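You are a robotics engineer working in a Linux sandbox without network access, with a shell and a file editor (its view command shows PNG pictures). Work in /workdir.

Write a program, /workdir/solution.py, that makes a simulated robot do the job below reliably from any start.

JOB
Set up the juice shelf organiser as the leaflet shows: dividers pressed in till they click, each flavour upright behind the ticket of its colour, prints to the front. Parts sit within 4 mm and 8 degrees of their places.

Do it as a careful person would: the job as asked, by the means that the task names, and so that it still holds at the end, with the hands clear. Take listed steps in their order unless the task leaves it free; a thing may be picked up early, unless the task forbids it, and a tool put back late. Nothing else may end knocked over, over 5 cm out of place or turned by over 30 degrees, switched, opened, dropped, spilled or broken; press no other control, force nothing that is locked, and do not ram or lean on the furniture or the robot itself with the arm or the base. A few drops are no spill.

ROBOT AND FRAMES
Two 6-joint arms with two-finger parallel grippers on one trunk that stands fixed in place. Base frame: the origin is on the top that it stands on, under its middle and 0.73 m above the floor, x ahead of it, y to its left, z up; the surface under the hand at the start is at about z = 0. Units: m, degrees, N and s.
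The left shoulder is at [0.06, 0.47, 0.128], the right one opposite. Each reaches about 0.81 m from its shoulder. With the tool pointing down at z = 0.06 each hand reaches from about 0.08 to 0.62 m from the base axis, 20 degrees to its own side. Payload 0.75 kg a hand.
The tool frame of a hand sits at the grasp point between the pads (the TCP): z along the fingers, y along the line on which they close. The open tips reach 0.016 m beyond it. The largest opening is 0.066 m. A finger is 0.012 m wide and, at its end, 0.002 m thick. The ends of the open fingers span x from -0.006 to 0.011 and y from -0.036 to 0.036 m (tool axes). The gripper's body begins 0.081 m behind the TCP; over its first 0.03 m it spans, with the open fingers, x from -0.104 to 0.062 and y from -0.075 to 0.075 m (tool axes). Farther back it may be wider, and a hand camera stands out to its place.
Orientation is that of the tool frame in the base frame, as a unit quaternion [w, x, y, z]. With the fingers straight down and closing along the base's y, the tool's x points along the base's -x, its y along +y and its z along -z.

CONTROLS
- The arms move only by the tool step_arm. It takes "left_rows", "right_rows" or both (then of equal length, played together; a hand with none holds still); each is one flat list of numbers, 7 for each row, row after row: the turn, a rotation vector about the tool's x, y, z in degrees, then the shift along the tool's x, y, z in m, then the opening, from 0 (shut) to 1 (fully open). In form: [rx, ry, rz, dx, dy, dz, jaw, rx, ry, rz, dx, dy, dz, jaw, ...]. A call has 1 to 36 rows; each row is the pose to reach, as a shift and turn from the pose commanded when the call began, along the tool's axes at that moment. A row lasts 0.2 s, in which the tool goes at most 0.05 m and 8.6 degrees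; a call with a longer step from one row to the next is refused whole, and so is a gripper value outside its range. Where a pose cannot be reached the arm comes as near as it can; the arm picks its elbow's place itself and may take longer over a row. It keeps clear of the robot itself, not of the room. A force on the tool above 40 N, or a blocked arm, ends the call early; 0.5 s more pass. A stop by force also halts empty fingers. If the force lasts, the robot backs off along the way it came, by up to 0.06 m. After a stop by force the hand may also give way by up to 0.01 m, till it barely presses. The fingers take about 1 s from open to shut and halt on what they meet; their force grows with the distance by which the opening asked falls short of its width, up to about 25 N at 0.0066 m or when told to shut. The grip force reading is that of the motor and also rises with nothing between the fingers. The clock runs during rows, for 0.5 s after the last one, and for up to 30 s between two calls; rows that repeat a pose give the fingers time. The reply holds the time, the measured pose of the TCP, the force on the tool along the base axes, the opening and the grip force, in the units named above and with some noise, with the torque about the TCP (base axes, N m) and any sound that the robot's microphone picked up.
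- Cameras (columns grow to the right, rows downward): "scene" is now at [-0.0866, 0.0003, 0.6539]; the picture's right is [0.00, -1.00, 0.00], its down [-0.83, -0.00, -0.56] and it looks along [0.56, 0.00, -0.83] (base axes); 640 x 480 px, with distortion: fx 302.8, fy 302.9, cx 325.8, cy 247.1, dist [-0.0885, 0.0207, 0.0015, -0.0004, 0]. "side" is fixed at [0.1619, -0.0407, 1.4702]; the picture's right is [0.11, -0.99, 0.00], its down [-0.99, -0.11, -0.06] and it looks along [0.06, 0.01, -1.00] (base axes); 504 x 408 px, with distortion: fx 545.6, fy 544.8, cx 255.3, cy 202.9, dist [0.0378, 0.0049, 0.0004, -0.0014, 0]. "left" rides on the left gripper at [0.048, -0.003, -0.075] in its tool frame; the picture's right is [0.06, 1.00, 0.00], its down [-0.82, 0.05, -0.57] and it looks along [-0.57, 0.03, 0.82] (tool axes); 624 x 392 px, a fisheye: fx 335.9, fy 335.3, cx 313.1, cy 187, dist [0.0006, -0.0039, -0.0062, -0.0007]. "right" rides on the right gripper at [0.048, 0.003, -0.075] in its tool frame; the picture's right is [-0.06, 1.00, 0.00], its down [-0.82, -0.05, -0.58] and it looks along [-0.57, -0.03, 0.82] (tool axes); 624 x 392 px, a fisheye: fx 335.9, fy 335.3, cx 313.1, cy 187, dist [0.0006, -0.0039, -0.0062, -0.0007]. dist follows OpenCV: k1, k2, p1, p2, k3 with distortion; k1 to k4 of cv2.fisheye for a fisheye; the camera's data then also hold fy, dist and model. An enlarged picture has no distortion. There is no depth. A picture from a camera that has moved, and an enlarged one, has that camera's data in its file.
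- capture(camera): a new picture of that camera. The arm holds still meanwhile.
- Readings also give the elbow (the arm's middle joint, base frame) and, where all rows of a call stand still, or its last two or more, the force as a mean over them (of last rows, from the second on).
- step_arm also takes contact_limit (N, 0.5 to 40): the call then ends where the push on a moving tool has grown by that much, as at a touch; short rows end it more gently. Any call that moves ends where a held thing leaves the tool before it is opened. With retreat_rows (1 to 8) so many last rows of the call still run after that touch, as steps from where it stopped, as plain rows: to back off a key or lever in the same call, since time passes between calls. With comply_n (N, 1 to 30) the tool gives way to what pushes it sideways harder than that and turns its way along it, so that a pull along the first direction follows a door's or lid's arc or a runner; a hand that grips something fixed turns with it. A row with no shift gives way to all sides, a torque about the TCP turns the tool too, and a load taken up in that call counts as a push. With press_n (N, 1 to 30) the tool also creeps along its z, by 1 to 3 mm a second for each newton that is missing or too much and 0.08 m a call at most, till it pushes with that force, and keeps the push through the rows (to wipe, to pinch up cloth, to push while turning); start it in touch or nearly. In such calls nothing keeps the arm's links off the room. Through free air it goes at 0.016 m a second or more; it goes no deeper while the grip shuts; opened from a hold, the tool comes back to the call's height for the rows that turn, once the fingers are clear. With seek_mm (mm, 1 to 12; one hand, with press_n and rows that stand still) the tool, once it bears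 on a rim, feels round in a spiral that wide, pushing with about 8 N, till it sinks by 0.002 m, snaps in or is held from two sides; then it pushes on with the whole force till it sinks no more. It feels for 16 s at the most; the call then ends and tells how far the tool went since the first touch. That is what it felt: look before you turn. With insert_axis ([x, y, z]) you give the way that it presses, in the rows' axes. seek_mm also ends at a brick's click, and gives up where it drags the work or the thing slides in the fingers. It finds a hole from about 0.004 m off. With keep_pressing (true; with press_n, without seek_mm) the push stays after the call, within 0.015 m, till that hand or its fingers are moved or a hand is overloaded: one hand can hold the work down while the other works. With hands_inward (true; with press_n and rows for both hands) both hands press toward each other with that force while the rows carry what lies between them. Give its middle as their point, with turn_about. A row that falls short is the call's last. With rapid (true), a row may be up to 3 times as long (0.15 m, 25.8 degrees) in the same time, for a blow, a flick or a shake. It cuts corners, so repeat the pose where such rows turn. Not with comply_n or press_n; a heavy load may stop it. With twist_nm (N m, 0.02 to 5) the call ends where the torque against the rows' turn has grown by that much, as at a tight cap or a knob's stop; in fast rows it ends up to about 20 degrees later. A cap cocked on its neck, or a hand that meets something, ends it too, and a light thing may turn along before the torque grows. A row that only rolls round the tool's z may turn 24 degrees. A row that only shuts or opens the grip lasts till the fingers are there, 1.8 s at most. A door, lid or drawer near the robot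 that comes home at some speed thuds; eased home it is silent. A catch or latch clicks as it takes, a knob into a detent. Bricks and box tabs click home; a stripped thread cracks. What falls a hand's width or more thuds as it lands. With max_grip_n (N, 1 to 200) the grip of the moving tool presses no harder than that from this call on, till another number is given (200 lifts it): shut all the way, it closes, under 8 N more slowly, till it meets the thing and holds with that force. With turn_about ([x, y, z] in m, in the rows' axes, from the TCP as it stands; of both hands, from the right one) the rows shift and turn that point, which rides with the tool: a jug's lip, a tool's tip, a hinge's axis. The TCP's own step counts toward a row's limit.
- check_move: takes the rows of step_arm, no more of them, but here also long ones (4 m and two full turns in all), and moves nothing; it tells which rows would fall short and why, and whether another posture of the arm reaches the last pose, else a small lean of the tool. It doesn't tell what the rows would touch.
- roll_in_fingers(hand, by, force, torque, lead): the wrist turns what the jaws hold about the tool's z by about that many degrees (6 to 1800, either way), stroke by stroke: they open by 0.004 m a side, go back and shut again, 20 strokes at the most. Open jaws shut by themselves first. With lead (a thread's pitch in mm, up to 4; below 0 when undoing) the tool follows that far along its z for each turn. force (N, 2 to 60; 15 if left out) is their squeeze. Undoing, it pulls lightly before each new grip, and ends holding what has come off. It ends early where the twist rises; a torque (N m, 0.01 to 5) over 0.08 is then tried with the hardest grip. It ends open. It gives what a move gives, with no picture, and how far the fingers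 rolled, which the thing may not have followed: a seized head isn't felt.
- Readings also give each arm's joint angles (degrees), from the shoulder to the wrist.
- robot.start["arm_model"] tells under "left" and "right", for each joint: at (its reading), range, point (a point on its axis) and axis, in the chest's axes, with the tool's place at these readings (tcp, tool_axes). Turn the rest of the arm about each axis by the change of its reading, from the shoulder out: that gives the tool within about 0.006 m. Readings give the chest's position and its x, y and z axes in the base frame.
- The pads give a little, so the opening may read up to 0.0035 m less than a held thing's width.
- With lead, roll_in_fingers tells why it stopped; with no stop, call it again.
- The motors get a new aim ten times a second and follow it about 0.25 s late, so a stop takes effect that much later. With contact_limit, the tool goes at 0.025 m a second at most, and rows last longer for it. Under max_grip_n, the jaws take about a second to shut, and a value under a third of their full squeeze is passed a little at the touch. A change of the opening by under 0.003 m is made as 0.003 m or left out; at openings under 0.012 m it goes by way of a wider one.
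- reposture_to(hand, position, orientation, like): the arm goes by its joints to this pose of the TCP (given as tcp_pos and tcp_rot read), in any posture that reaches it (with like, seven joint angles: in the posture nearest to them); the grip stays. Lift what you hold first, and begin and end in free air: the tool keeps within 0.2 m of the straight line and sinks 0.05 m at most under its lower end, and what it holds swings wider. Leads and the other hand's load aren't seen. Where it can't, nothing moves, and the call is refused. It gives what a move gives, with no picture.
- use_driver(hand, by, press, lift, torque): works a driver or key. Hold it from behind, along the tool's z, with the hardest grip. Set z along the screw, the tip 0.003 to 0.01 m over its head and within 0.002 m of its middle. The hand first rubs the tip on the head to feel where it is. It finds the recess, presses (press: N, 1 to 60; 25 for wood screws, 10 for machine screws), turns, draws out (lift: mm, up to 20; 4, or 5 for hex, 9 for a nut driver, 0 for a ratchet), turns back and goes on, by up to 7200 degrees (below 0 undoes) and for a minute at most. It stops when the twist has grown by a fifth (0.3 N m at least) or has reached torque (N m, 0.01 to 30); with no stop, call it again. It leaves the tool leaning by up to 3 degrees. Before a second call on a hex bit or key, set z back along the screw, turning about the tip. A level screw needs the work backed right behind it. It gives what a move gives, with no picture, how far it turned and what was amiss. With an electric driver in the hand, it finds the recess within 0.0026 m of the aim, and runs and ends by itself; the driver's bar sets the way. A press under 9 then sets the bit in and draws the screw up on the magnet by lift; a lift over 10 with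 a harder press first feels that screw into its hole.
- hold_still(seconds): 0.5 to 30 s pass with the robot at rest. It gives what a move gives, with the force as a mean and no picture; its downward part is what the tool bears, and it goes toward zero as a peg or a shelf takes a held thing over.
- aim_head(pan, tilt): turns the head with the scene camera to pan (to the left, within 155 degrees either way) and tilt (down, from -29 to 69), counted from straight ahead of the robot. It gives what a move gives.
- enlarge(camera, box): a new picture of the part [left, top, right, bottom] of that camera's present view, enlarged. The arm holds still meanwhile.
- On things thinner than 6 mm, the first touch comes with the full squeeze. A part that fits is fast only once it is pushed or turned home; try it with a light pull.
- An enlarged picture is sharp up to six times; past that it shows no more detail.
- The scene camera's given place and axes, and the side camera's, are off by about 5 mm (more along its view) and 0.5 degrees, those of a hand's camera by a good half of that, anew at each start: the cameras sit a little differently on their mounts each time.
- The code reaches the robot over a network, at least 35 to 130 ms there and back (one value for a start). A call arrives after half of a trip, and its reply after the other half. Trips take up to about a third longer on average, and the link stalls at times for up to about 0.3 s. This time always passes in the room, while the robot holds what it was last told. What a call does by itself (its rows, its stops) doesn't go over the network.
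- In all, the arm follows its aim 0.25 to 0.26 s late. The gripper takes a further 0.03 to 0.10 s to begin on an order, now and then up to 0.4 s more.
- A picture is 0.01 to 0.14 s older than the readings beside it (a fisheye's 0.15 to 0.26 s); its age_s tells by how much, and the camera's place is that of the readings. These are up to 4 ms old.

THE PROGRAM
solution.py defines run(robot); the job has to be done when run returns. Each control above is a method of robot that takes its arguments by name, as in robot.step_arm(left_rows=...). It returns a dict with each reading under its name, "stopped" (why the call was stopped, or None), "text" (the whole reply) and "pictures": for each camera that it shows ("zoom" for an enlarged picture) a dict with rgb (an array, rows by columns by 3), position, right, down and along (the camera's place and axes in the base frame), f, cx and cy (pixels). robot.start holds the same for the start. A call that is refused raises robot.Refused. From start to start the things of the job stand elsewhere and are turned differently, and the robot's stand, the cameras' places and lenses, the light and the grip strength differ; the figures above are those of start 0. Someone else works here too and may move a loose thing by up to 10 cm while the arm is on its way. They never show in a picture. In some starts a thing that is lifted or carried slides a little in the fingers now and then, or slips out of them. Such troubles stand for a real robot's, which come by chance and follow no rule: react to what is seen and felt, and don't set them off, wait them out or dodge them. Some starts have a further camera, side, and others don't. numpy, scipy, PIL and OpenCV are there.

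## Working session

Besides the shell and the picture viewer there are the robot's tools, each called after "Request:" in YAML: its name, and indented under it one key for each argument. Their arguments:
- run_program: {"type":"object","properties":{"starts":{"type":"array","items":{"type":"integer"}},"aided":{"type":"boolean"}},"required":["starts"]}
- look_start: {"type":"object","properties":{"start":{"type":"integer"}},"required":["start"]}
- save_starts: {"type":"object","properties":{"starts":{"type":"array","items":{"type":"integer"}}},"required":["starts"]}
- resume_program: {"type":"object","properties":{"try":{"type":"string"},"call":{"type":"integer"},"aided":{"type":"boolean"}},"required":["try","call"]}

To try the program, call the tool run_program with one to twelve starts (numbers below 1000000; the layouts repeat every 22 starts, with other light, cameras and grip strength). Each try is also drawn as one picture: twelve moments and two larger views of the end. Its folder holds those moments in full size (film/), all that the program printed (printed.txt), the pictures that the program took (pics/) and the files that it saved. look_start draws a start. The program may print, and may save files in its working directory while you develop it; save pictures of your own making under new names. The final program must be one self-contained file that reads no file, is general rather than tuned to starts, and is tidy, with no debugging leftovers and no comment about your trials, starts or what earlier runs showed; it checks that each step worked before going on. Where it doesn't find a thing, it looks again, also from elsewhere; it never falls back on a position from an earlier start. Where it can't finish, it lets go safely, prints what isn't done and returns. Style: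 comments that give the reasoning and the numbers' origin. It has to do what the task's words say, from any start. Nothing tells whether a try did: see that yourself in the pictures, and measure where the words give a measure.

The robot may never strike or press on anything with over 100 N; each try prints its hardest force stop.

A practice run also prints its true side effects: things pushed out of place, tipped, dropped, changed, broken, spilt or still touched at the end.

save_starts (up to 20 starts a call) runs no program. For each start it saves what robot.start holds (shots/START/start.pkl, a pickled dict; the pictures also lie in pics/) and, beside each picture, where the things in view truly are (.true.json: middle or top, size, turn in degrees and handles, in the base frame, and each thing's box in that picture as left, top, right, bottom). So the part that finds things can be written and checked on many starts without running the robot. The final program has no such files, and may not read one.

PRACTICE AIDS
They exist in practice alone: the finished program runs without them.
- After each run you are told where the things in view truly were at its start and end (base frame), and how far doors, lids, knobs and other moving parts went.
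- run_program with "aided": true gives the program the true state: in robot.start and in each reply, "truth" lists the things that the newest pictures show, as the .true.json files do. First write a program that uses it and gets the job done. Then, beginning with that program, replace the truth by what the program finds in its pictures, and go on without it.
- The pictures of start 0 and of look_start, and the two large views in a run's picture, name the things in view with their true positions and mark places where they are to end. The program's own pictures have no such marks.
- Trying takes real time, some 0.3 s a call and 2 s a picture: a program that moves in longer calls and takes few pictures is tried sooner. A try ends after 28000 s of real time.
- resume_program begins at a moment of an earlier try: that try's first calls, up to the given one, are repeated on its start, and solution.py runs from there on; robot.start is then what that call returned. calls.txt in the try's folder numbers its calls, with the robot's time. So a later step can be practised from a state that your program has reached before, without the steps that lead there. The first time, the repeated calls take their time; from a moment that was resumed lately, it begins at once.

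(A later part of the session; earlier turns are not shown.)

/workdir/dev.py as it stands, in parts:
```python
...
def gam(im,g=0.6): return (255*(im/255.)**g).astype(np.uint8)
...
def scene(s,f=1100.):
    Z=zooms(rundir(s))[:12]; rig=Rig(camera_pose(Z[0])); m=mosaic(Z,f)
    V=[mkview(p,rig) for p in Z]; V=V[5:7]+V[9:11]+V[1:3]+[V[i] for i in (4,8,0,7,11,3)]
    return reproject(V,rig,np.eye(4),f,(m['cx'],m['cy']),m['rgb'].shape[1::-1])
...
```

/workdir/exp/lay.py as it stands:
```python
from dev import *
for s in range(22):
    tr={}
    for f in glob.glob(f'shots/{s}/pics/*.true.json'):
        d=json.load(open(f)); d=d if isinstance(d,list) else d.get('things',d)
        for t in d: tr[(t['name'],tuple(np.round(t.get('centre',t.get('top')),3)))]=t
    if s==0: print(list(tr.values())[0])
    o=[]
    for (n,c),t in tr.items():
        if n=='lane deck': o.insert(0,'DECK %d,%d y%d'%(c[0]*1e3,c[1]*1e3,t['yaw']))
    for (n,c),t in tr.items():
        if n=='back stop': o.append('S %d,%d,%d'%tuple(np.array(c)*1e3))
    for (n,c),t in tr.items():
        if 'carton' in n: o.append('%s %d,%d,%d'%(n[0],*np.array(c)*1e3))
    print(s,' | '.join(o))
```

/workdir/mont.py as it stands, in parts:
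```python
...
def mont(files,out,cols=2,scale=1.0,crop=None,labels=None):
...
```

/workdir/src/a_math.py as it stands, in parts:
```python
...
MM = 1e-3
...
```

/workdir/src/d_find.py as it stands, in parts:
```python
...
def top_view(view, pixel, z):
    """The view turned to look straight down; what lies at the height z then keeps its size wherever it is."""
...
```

```bash
cd /workdir && cat exp/t1.py exp/t2.py exp/arm0.py exp/k3.py exp/f3.py exp/m8.py exp/e5.py; cat py
```

```text
from dev import *
out={}
def stock(T): return [Body(DIVIDER,T@shift(x*MM,.065,.008),'div') for x in RACK_SLOTS]+[Body(TICKET,T@shift(x*MM,-.105,.008),'tick') for x in BAR_SLOTS]
STOCKED=Shape(TRAY.solids+[Solid(apply(b.T,b.shape.solids[0].core),.0005) for b in stock(np.eye(4))])
for s in map(int,sys.argv[1:]) if len(sys.argv)>1 else range(22):
    V=scene(s); tr=truth(s); t0=time.time(); rig=V.rig; C0=rig.T.copy()
    P=search_flat(V,DECK,16*MM,np.radians(np.arange(0,180,2.5)),3,(-.4,.4))
    sd,D=best_fit(V,DECK,[T@F for T in P for F in (np.eye(4),turn(EZ,math.pi)@shift(0,-12*MM))],[],'deck'); t1=time.time()
    cam=lambda: near_to(rig,C0,(.3*MM,.3*MM,8*MM),(.6*DEG,.6*DEG,.02*DEG))
    align([V],[D],[],[rig,D],[cam(),lies_flat(D)],(6,3,3))
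    Wd=View(cv2.merge([(tints(V)['wood']*150+50).astype(np.uint8)]*3),V.f,V.centre,rig)
    P=search_flat(Wd,WOOD_PATCH,8*MM,np.radians(np.arange(0,180,2)),4)
    P=[P[0]]+[T for T in P if apart(T,P[0])[0]>.27][:1]
    c=[]
    for T in [T@F for T in P for F in (np.eye(4),turn(EZ,math.pi))]:
        _,b=best_fit(V,STOCKED,[T],[D],'tray'); S=stock(b.T); c.append((np.mean([support([V],x,S+[Body(TRAY,b.T)],2)[0] for x in S]),b))
    st,TR=max(c,key=lambda f:f[0])
    sb,B=best_fit(V,BOARD,[T for T in P if apart(T,TR.T)[0]>.25],[D],'board'); t2=time.time()
    cov=align([V],[D,TR,B],[D,TR,B],[rig,D,TR,B],[cam(),lies_flat(D),lies_flat(TR),lies_flat(B)],(8,6,4,3,3),most=900)
    sl,L=find_leaflet(V,[D,TR,B]); t3=time.time()
    d=[t for t in tr if t['name']=='lane deck'][0]; k=[t for t in tr if t['name']=='orange shelf ticket'][0]
    print(s,'deck %.2f'%support([V],D,[])[0],(D.T[:2,3]-d['centre'][:2])/MM,'%.1f'%(wrap(yaw_of(D.T)-d['yaw']*DEG)/DEG),'tray',np.array([x[0] for x in c]),(apply(TR.T,[0,-.105,0])[:2]-k['centre'][:2])/MM,'board %.2f'%support([V],B,[])[0],B.T[:2,3],round(yaw_of(B.T)/DEG),'leaf %.2f'%sl,np.round(L.T[:3,3]/MM),round(yaw_of(L.T)/DEG),'%.1f %.1f %.1f'%(t1-t0,t2-t1,t3-t2))
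    out[s]=(rig.T,D.T,TR.T,B.T,L.T)
pickle.dump(out,open('exp/flat.pkl','wb'))
from dev import *
ims=[];ims2=[]
for s in (7,10,14,16):
    V=scene(s); im=cv2.GaussianBlur(V.rgb.astype(np.float32),(0,0),1.0)
    hsv=cv2.cvtColor(im,cv2.COLOR_RGB2HSV); sub=im[::6,::6].reshape(-1,3); h=hsv[::6,::6].reshape(-1,3)
    grey=sub[h[:,1]<.25]; lum=grey.sum(1); white=np.median(grey[(lum>np.percentile(lum,55))&(lum<np.percentile(lum,90))],0)
    n=im/white; hsv=cv2.cvtColor(n,cv2.COLOR_RGB2HSV); print(s,white)
    ims.append(cv2.applyColorMap((hsv[...,1]*255).clip(0,255).astype(np.uint8),cv2.COLORMAP_TURBO)[200:1000])
    ims.append(cv2.applyColorMap((hsv[...,2]*255).clip(0,255).astype(np.uint8),cv2.COLORMAP_TURBO)[200:1000])
    m=hsv[...,1]>.3; hh=np.histogram(hsv[m][:,0],np.arange(0,361,10))[0]; print({i*10:int(c//1000) for i,c in enumerate(hh) if c>1000})
bar=cv2.applyColorMap(np.tile(np.linspace(0,255,1000).astype(np.uint8),(40,1)),cv2.COLORMAP_TURBO)
for i in range(10): cv2.putText(bar,str(i/10),(i*100,30),0,1,(255,255,255),2)
ims[0][:40,300:1300]=bar
mont(ims,'v/a.png',2,.42)
# minimal arm for experiments
class Arm:
    def __init__(s, robot, hand):
        s.robot, s.hand = robot, hand
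        m = robot.start['arm_model'][hand]
        s.sign = 1.0 if m['axis'][0][2] > 0 else -1.0
        s.sh = np.array(m['point'][1]) + [0, 0, 0.128]
        s.take(robot.start)
        s.cmd = s.read.copy(); s.jaw = 1.0
        y = yaw_of(s.read @ turn(EY, math.pi))
    def take(s, r):
        q = r[s.hand + '_tcp_rot']
        s.read = pose(Rotation.from_quat([q[1], q[2], q[3], q[0]]).as_matrix(), r[s.hand + '_tcp_pos'])
        j = np.array(r[s.hand + '_joint angles'])[[0, 1, 3, 4, 5, 6]] * DEG
        s.q = j * [s.sign, 1, 1, s.sign, 1, s.sign]
        s.last = r
    def fk(s, q):
        R1 = rot(EZ * q[0]); Ru = R1 @ rot(EY * q[1]); Rf = R1 @ rot(EY * (q[1] + q[2]))
        e = s.sh + Ru @ [0.06, 0, 0.3]; w = e + Rf @ [0, 0, 0.3]
        R = Rf @ rot(EZ * q[3]) @ rot(EY * q[4]) @ rot(EZ * q[5])
        return pose(R, w + 0.2 * R[:, 2])
    def ik(s, T):
        w = T[:3, 3] - 0.2 * T[:3, 2] - s.sh
        q1 = math.atan2(w[1], w[0]); r = math.hypot(w[0], w[1]); d = np.linalg.norm(w)
        a = math.hypot(0.06, 0.3); off = math.atan2(0.06, 0.3)
        c = (d * d - a * a - 0.09) / (2 * a * 0.3)
        if abs(c) > 0.995: return None
        b = math.acos(c)
        q2 = math.atan2(r, w[2]) - math.atan2(0.3 * math.sin(b), a + 0.3 * c) - off
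        q3 = b + off
        M = (rot(EZ * q1) @ rot(EY * (q2 + q3))).T @ T[:3, :3]
        return np.array([q1, q2, q3, math.atan2(M[1, 2], M[0, 2]), math.acos(M[2, 2]), math.atan2(M[2, 1], -M[2, 0])])
    def play(s, poses, jaw=None, hold=2, **kw):
        if jaw is not None: s.jaw = jaw
        poses = list(poses) + [poses[-1]] * hold
        for i in range(0, len(poses), 36):
            rows = []
            for T in poses[i:i + 36]:
                D = inv(s.cmd) @ T
                rows += list(rotvec(D) / DEG) + list(D[:3, 3]) + [s.jaw]
            r = s.robot.step_arm(**{s.hand + '_rows': [float(x) for x in rows]}, **kw)
            s.cmd = T; s.take(r)
            if r['stopped']: print('STOP', r['stopped']); break
        return r
    def line(s, T, step=0.03, **kw):
        d = between(s.cmd, T); n = max(1, math.ceil(max(np.linalg.norm(d[:3]) / step, np.linalg.norm(d[3:]) / (8 * DEG))))
        return s.play([nudge(s.cmd, d * (i + 1) / n) for i in range(n)], **kw)
    def go(s, T, **kw):
        qa, qb = s.ik(s.cmd), s.ik(T)
        n = 1
        while True:
            P = [s.fk(qa + (qb - qa) * i / n) for i in range(n + 1)]
            if all(apart(a, b)[0] < 0.04 and apart(a, b)[1] < 8 * DEG for a, b in zip(P, P[1:])): break
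            n += 1
        return s.play(P[1:], **kw)
def down(x, y, z, yaw=0.0):
    return flat_pose(x, y, z, yaw) @ turn(EY, math.pi)
def proj(pic, P):
    c = (np.asarray(P, float) - pic['position']) @ np.array([pic['right'], pic['down'], pic['along']]).T
    xy = c[..., :2] / c[..., 2:]
    r = np.linalg.norm(xy, axis=-1, keepdims=True)
    k = pic.get('dist')
    if k is not None and pic.get('model') == 'fisheye':
        t = np.arctan(r); xy = xy / r * t * (1 + k[0] * t**2 + k[1] * t**4 + k[2] * t**6 + k[3] * t**8)
    elif k is not None:
        xy = xy * (1 + k[0] * r**2 + k[1] * r**4)
    return xy * pic['f'] + [pic['cx'], pic['cy']]
def zoom_on(robot, cam, pic, P, rad):
    c = proj(pic, P); h = rad / np.linalg.norm(np.asarray(P) - pic['position']) * pic['f']
    H, W = pic['rgb'].shape[:2]
    box = [max(0, c[0] - h), max(0, c[1] - h), min(W, c[0] + h), min(H, c[1] + h)]
    return robot.enlarge(camera=cam, box=[int(round(b)) for b in box])
from dev import *
exec(open('exp/k2.py').read().split('for run,log')[0])
for run,log in data.items():
  for hand in ('left','right'):
    L=[l for l in log if l['hand']==hand and l['sup'][0]>.78]; sh=np.array([.06,.47 if hand=='left' else -.47,.128])
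    def pred(x,l):
        T,P,A=frames(l['q'],sh)
        c=T[:3,3]-0.1*T[:3,2]
        tau=np.array([np.cross(c-P[i],-EZ)@A[i] for i in range(6)])/.3
        dq=x[:6]+np.r_[0,x[17:21],0]*tau
        T2=frames(l['q']+dq,sh)[0]
        T2=nudge(l['read'],between(T,T2))
        return pose(rot([x[15],x[16],0]),x[6:9])@T2@pose(rot(x[12:15]),x[9:12])
    S=np.r_[np.ones(6)*3*DEG,8*MM,8*MM,2*MM,np.ones(3)*4*MM,np.ones(3)*.3*DEG,.1*DEG,.1*DEG,np.ones(4)*.5*DEG]
    W=1/np.array([.4*MM]*3+[.1*DEG]*3)
    f=lambda x:np.r_[np.concatenate([between(pred(x*S,l),l['true'])*W for l in L]),x]
    x=least_squares(f,np.zeros(len(S)),loss='soft_l1').x*S
    r=np.array([between(pred(x,l),l['true'])/U for l in L])
    print(run,hand,r.std(0)); print('  off',x[:6]/DEG,'base',x[6:9]/MM,'mount',x[9:12]/MM,x[12:15]/DEG,'tilt',x[15:17]/DEG,'grav',x[17:]/DEG)
    if r.std(0).max()>.6:
        for l,e in zip(L,r): print('    ',e,np.round(l['q']/DEG),'%.2f'%l['sup'][0])
from dev import *
exec(open('exp/arm0.py').read())
exec(open('exp/k2.py').read().split('for run,log')[0].replace('from dev import *',''))
for run in ('010_start20','010_start3'):
  L0=pickle.load(open(f'runs/{run}/log.pkl','rb'))
  for hand in ('left','right'):
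    A=Arm.__new__(Arm); A.sh=np.array([.06,.47 if hand=='left' else -.47,.128])
    L=[l for l in L0 if l['hand']==hand]; E=[];D=[];G=[];Q=[]
    for l in L:
        qc,qr=A.ik(l['cmd']),A.ik(l['read'])
        if qc is None or qr is None: continue
        T,P,Ax=frames(qr,A.sh)
        pts=[(P[1]+P[2])/2,(P[2]+P[3])/2,T[:3,3]-.11*T[:3,2]-.02*T[:3,0]]; ms=[.8,.8,.9]
        tau=[sum(m*np.cross(p-P[i],-EZ)@Ax[i] for k,(p,m) in enumerate(zip(pts,ms)) if k>=min(i-1,2)) for i in range(6)]
        E.append((qc-qr)/DEG);D.append((qc-l['qa'])/DEG);G.append(tau); Q.append((qr-l['q'])/DEG)
    E,D,G,Q=map(np.array,(E,D,G,Q)); print(run,hand,'ik(read)-q',Q.mean(0),Q.std(0))
    for j in range(6):
        ok=abs(D[:,j])>3; X=np.c_[np.ones(ok.sum()),np.sign(D[ok,j]),G[ok,j]]
        c=np.linalg.solve(X.T@X+1e-6*np.eye(3),X.T@E[ok,j]); X2=X[:,1:]; c2=np.linalg.solve(X2.T@X2+1e-6*np.eye(2),X2.T@E[ok,j]); print('  ',j,c,'res %.2f'%(E[ok,j]-X@c).std(),c2,'res %.2f'%np.sqrt(((E[ok,j]-X2@c2)**2).mean()),'tau',G[ok,j].mean().round(2),G[ok,j].std().round(2),ok.sum())
from dev import *
log,tr=pickle.load(open('runs/006_start20/log.pkl','rb'))
par=dict(xa=8.3,xb=-1.3,xa2=18.3,xb2=-20.5,yi=-.92,yi2=4.27,yo=0.4,yo2=22.75)
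def finger(side,xa,xb,xa2,xb2,yi,yi2,yo,yo2):
    P=[(x,side*y,16) for x in (xa,xb) for y in (yi,yo)]+[(x,side*y,-34) for x in (xa2,xb2) for y in (yi2,yo2)]
    sh=Shape([Solid(np.array(P)*MM)]); sh.samples=sh.samples[sh.samples[:,2]>-.0335]; return sh
W=shift(0,0,1); ims=[]
for k in ['h1.00','h0.75','h0.50','h0.25','h0.06','h0.00']:
    l=log[k]; M=inv(l['read'])@camera_pose(l['pic']); rig=Rig(W@M)
    V=mkview(l['pic'],rig); B=[Body(finger(s,**par),W@shift(0,s*l['w']/2,0)) for s in (1,-1)]
    T0=rig.T.copy()
    c=slide(V,B,B,60,[-.01,0,.01],np.arange(.94,1.15,.02)); rig.T=c[0]
    cov=align([V],B,B,[rig],[near_to(rig,T0,.006,.5*DEG)],(12,6,3,3,3))
    print(k,l['w'],between(T0,rig.T)/U,np.sqrt(np.diag(cov))/U,support([V],B[0],B),support([V],B[1],B))
    ims.append(draw(V,B,s=1))
mont(ims,'v/a.png',3,.75)
import pickle, time
def run(robot):
    L, R = Arm(robot, 'left'), Arm(robot, 'right'); log = []
    rng = np.random.default_rng(0)
    for A, s in ((L, 1), (R, -1)):
        T = down(0.27, 0.48 * s, 0.28, 0); q = Rotation.from_matrix(T[:3, :3]).as_quat()
        r = robot.reposture_to(hand=A.hand, position=T[:3, 3].tolist(), orientation=[q[3], q[0], q[1], q[2]])
        A.take(r); A.cmd = T; print(r['text'][:200] if s > 0 else '', between(T, A.read) / MM)
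    for A, s in ((L, 1), (R, -1)):
        for i in range(26):
            while True:
                T = pose(rot(np.r_[rng.uniform(-.5, .5, 2), 0]) @ down(0, 0, 0, rng.uniform(-3, 3))[:3, :3], (rng.uniform(.17, .42), s * rng.uniform(0.02, .42), rng.uniform(.2, .27)))
                q = A.ik(T)
                if q is not None and abs(q[5]) < 2.9 and .4 < q[4] < 2 and q[2] > .45 and q[2] < 2.3: break
            qa = A.ik(A.cmd); A.go(T, hold=3); r1 = A.read.copy(); q1 = A.q.copy()
            log.append(dict(hand=A.hand, qa=qa, cmd=T, read=r1, q=q1, f=A.last[A.hand + '_force']))
        A.go(down(0.27, 0.48 * s, 0.28, 0))
    pickle.dump(log, open('log.pkl', 'wb'))
#!/bin/bash
export OMP_NUM_THREADS=1 OPENBLAS_NUM_THREADS=1 PYTHONPATH=/workdir:$PYTHONPATH
exec python3 "$@"
```

View /workdir/start0/pics/000_scene.png

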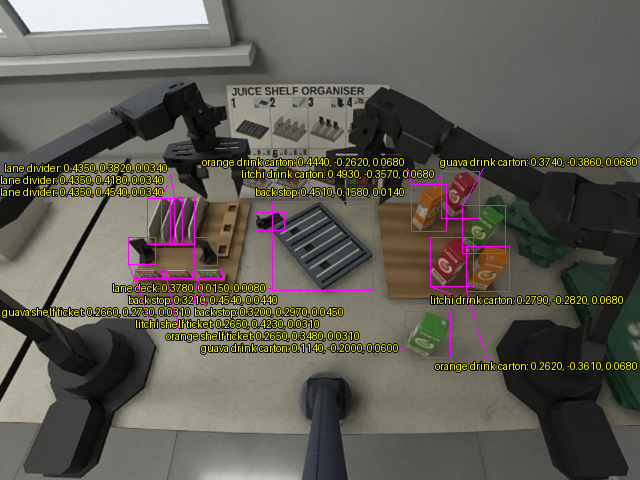

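```bash
cd /workdir && cat > exp/v2.py <<'E'
from dev import *
ims=[]
for s in range(22):
    V=scene(s); pickle.dump((V.rgb,V.f,V.centre,V.rig.T),open(f'exp/sc{s}.pkl','wb'))
    t=top_view(V,1.0*MM,0.02); ims.append(gam(t.rgb[60:760,150:1290],.7)[:,:,::-1])
mont(ims[:12],'v/a.png',3,.55,labels=[str(i) for i in range(12)])
mont(ims[12:],'v/b.png',3,.55,labels=[str(i) for i in range(12,22)])
E
./py exp/v2.py; cat mont.py; ./py exp/lay.py | head -50
```

```text
import cv2,numpy as np,sys
def mont(files,out,cols=2,scale=1.0,crop=None,labels=None):
    ims=[]
    for i,f in enumerate(files):
        im=cv2.imread(f) if isinstance(f,str) else f
        if crop: im=im[crop[1]:crop[3],crop[0]:crop[2]]
        im=cv2.resize(im,None,fx=scale,fy=scale,interpolation=cv2.INTER_CUBIC if scale>1 else cv2.INTER_AREA)
        lab=labels[i] if labels else (f[-28:] if isinstance(f,str) else str(i))
        im=im.copy();cv2.putText(im,str(lab),(3,14),0,0.45,(0,255,255),1)
        ims.append(im)
    h=max(i.shape[0] for i in ims);w=max(i.shape[1] for i in ims)
    rows=(len(ims)+cols-1)//cols
    o=np.zeros((rows*h,cols*w,3),np.uint8)
    for i,im in enumerate(ims):
        o[i//cols*h:i//cols*h+im.shape[0],i%cols*w:i%cols*w+im.shape[1]]=im
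    cv2.imwrite(out,o)
if __name__=='__main__':
    mont(sys.argv[4:],sys.argv[1],int(sys.argv[2]),float(sys.argv[3]))
{'name': 'lane deck', 'centre': [0.378, 0.015, 0.008], 'size': [0.224, 0.16, 0.016], 'yaw': 37.0, 'tilt': 0, 'foot_top_z': [0.0, 0.016], 'box': [6, -105, 261, 151]}
0 DECK 378,15 y37 | S 321,454,44 | S 451,158,14 | S 320,297,45 | g 114,-200,60 | l 279,-282,68 | o 262,-361,68 | g 374,-386,68 | l 493,-357,68 | o 444,-262,68
1 DECK 320,41 y-61 | S 471,161,14 | S 344,497,36 | S 327,419,44 | g 140,-96,24 | l 310,-376,68 | o 135,-342,24 | g 420,-400,68 | l 501,-381,68 | o 361,-221,68
2 DECK 335,42 y19 | S 488,285,44 | S 399,307,44 | S 319,422,44 | g 158,-165,60 | l 231,-343,68 | o 311,-214,68 | g 391,-156,68 | l 496,-381,68 | o 477,-254,68
3 DECK 308,-88 y3 | S 544,275,18 | S 408,136,44 | S 335,207,44 | g 278,-353,68 | l 121,-281,60 | o 321,-411,27 | g 370,-305,68 | l 449,-411,68 | o 495,-278,68
4 DECK 270,10 y-38 | S 489,314,36 | S 270,429,44 | S 368,125,14 | g 65,-197,60 | l 95,-268,19 | o 253,-392,68 | g 296,-237,68 | l 417,-308,68 | o 460,-114,24
5 DECK 403,-99 y-101 | S 323,264,44 | S 383,108,36 | S 505,220,45 | g 400,-397,32 | l 75,-275,60 | o 265,-286,68 | g 442,-304,68 | l 410,-549,24 | o 354,-367,68
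6 DECK 303,94 y13 | S 441,350,45 | S 359,214,22 | S 450,210,14 | g 106,-159,60 | l 178,-150,60 | o 270,-394,68 | g 464,-64,19 | l 371,-493,27 | o 493,-323,68
7 DECK 383,0 y172 | S 459,550,14 | S 505,215,36 | S 538,500,36 | g 134,-296,60 | l 162,-178,60 | o 256,-171,68 | g 550,-481,21 | l 390,-69,35 | o 370,-325,68
8 DECK 272,15 y69 | S 333,206,36 | S 466,319,42 | S 410,501,36 | g 144,-249,19 | l 294,-393,68 | o 129,-325,24 | g 500,-294,68 | l 349,-274,68 | o 402,-178,68
9 DECK 275,34 y-7 | S 463,257,44 | S 306,145,24 | S 254,297,26 | g 76,-312,60 | l 222,-217,68 | o 114,-242,60 | g 549,-266,24 | l 325,-188,68 | o 296,-423,68
10 DECK 339,-40 y-31 | S 343,236,44 | S 495,227,44 | S 395,76,5 | g 269,-323,68 | l 160,-348,60 | o 272,-166,24 | g 598,-360,19 | l 500,-145,19 | o 407,-338,68
11 DECK 287,-60 y84 | S 372,258,45 | S 495,202,18 | S 274,258,45 | g 107,-240,60 | l 210,-379,68 | o 255,-315,68 | g 297,-554,28 | l 425,-233,68 | o 422,-346,68
12 DECK 343,44 y-80 | S 574,324,14 | S 327,332,44 | S 344,270,46 | g 295,-451,19 | l 130,-293,60 | o 165,-173,60 | g 520,-296,68 | l 324,-289,68 | o 361,-364,68
13 DECK 288,62 y16 | S 454,262,44 | S 405,351,42 | S 335,206,36 | g 279,-152,68 | l 228,-312,68 | o 74,-143,60 | g 511,-331,68 | l 375,-346,68 | o 492,-180,68
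14 DECK 375,-48 y157 | S 441,231,42 | S 362,147,45 | S 331,232,41 | g 465,-514,23 | l 190,-586,19 | o 206,-255,68 | g 481,-411,68 | l 331,-355,68 | o 392,-322,68
15 DECK 316,31 y-10 | S 484,270,46 | S 325,350,44 | S 429,320,42 | g 241,-67,30 | l 174,-285,60 | o 131,-197,60 | g 324,-262,68 | l 477,-287,68 | o 450,-395,68
16 DECK 286,14 y88 | S 322,358,44 | S 336,208,36 | S 470,208,36 | g 168,-145,60 | l 268,-234,68 | o 143,-333,24 | g 547,-497,21 | l 494,-165,68 | o 481,-312,68
17 DECK 314,21 y159 | S 320,320,44 | S 321,476,44 | S 396,323,44 | g 121,-320,60 | l 133,-144,24 | o 144,-220,60 | g 448,-169,68 | l 477,-277,68 | o 355,-267,68
18 DECK 300,44 y24 | S 533,312,14 | S 400,287,43 | S 315,342,44 | g 154,-196,19 | l 260,-388,68 | o 75,-239,60 | g 349,-360,68 | l 506,-391,68 | o 388,-67,19
19 DECK 301,26 y-100 | S 463,186,14 | S 332,214,36 | S 384,238,45 | g 250,-177,68 | l 272,-497,24 | o 225,-275,68 | g 349,-153,68 | l 496,-152,68 | o 385,-358,68
20 DECK 237,-7 y95 | S 436,126,18 | S 267,182,44 | S 268,295,44 | g 269,-337,68 | l 178,-321,68 | o 180,-234,68 | g 383,-392,68 | l 287,-221,68 | o 465,-376,68
21 DECK 368,48 y-93 | S 539,338,16 | S 352,340,44 | S 332,261,44 | g 315,-294,68 | l 225,-299,68 | o 170,-173,60 | g 427,-474,24 | l 521,-56,19 | o 513,-295,68
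```

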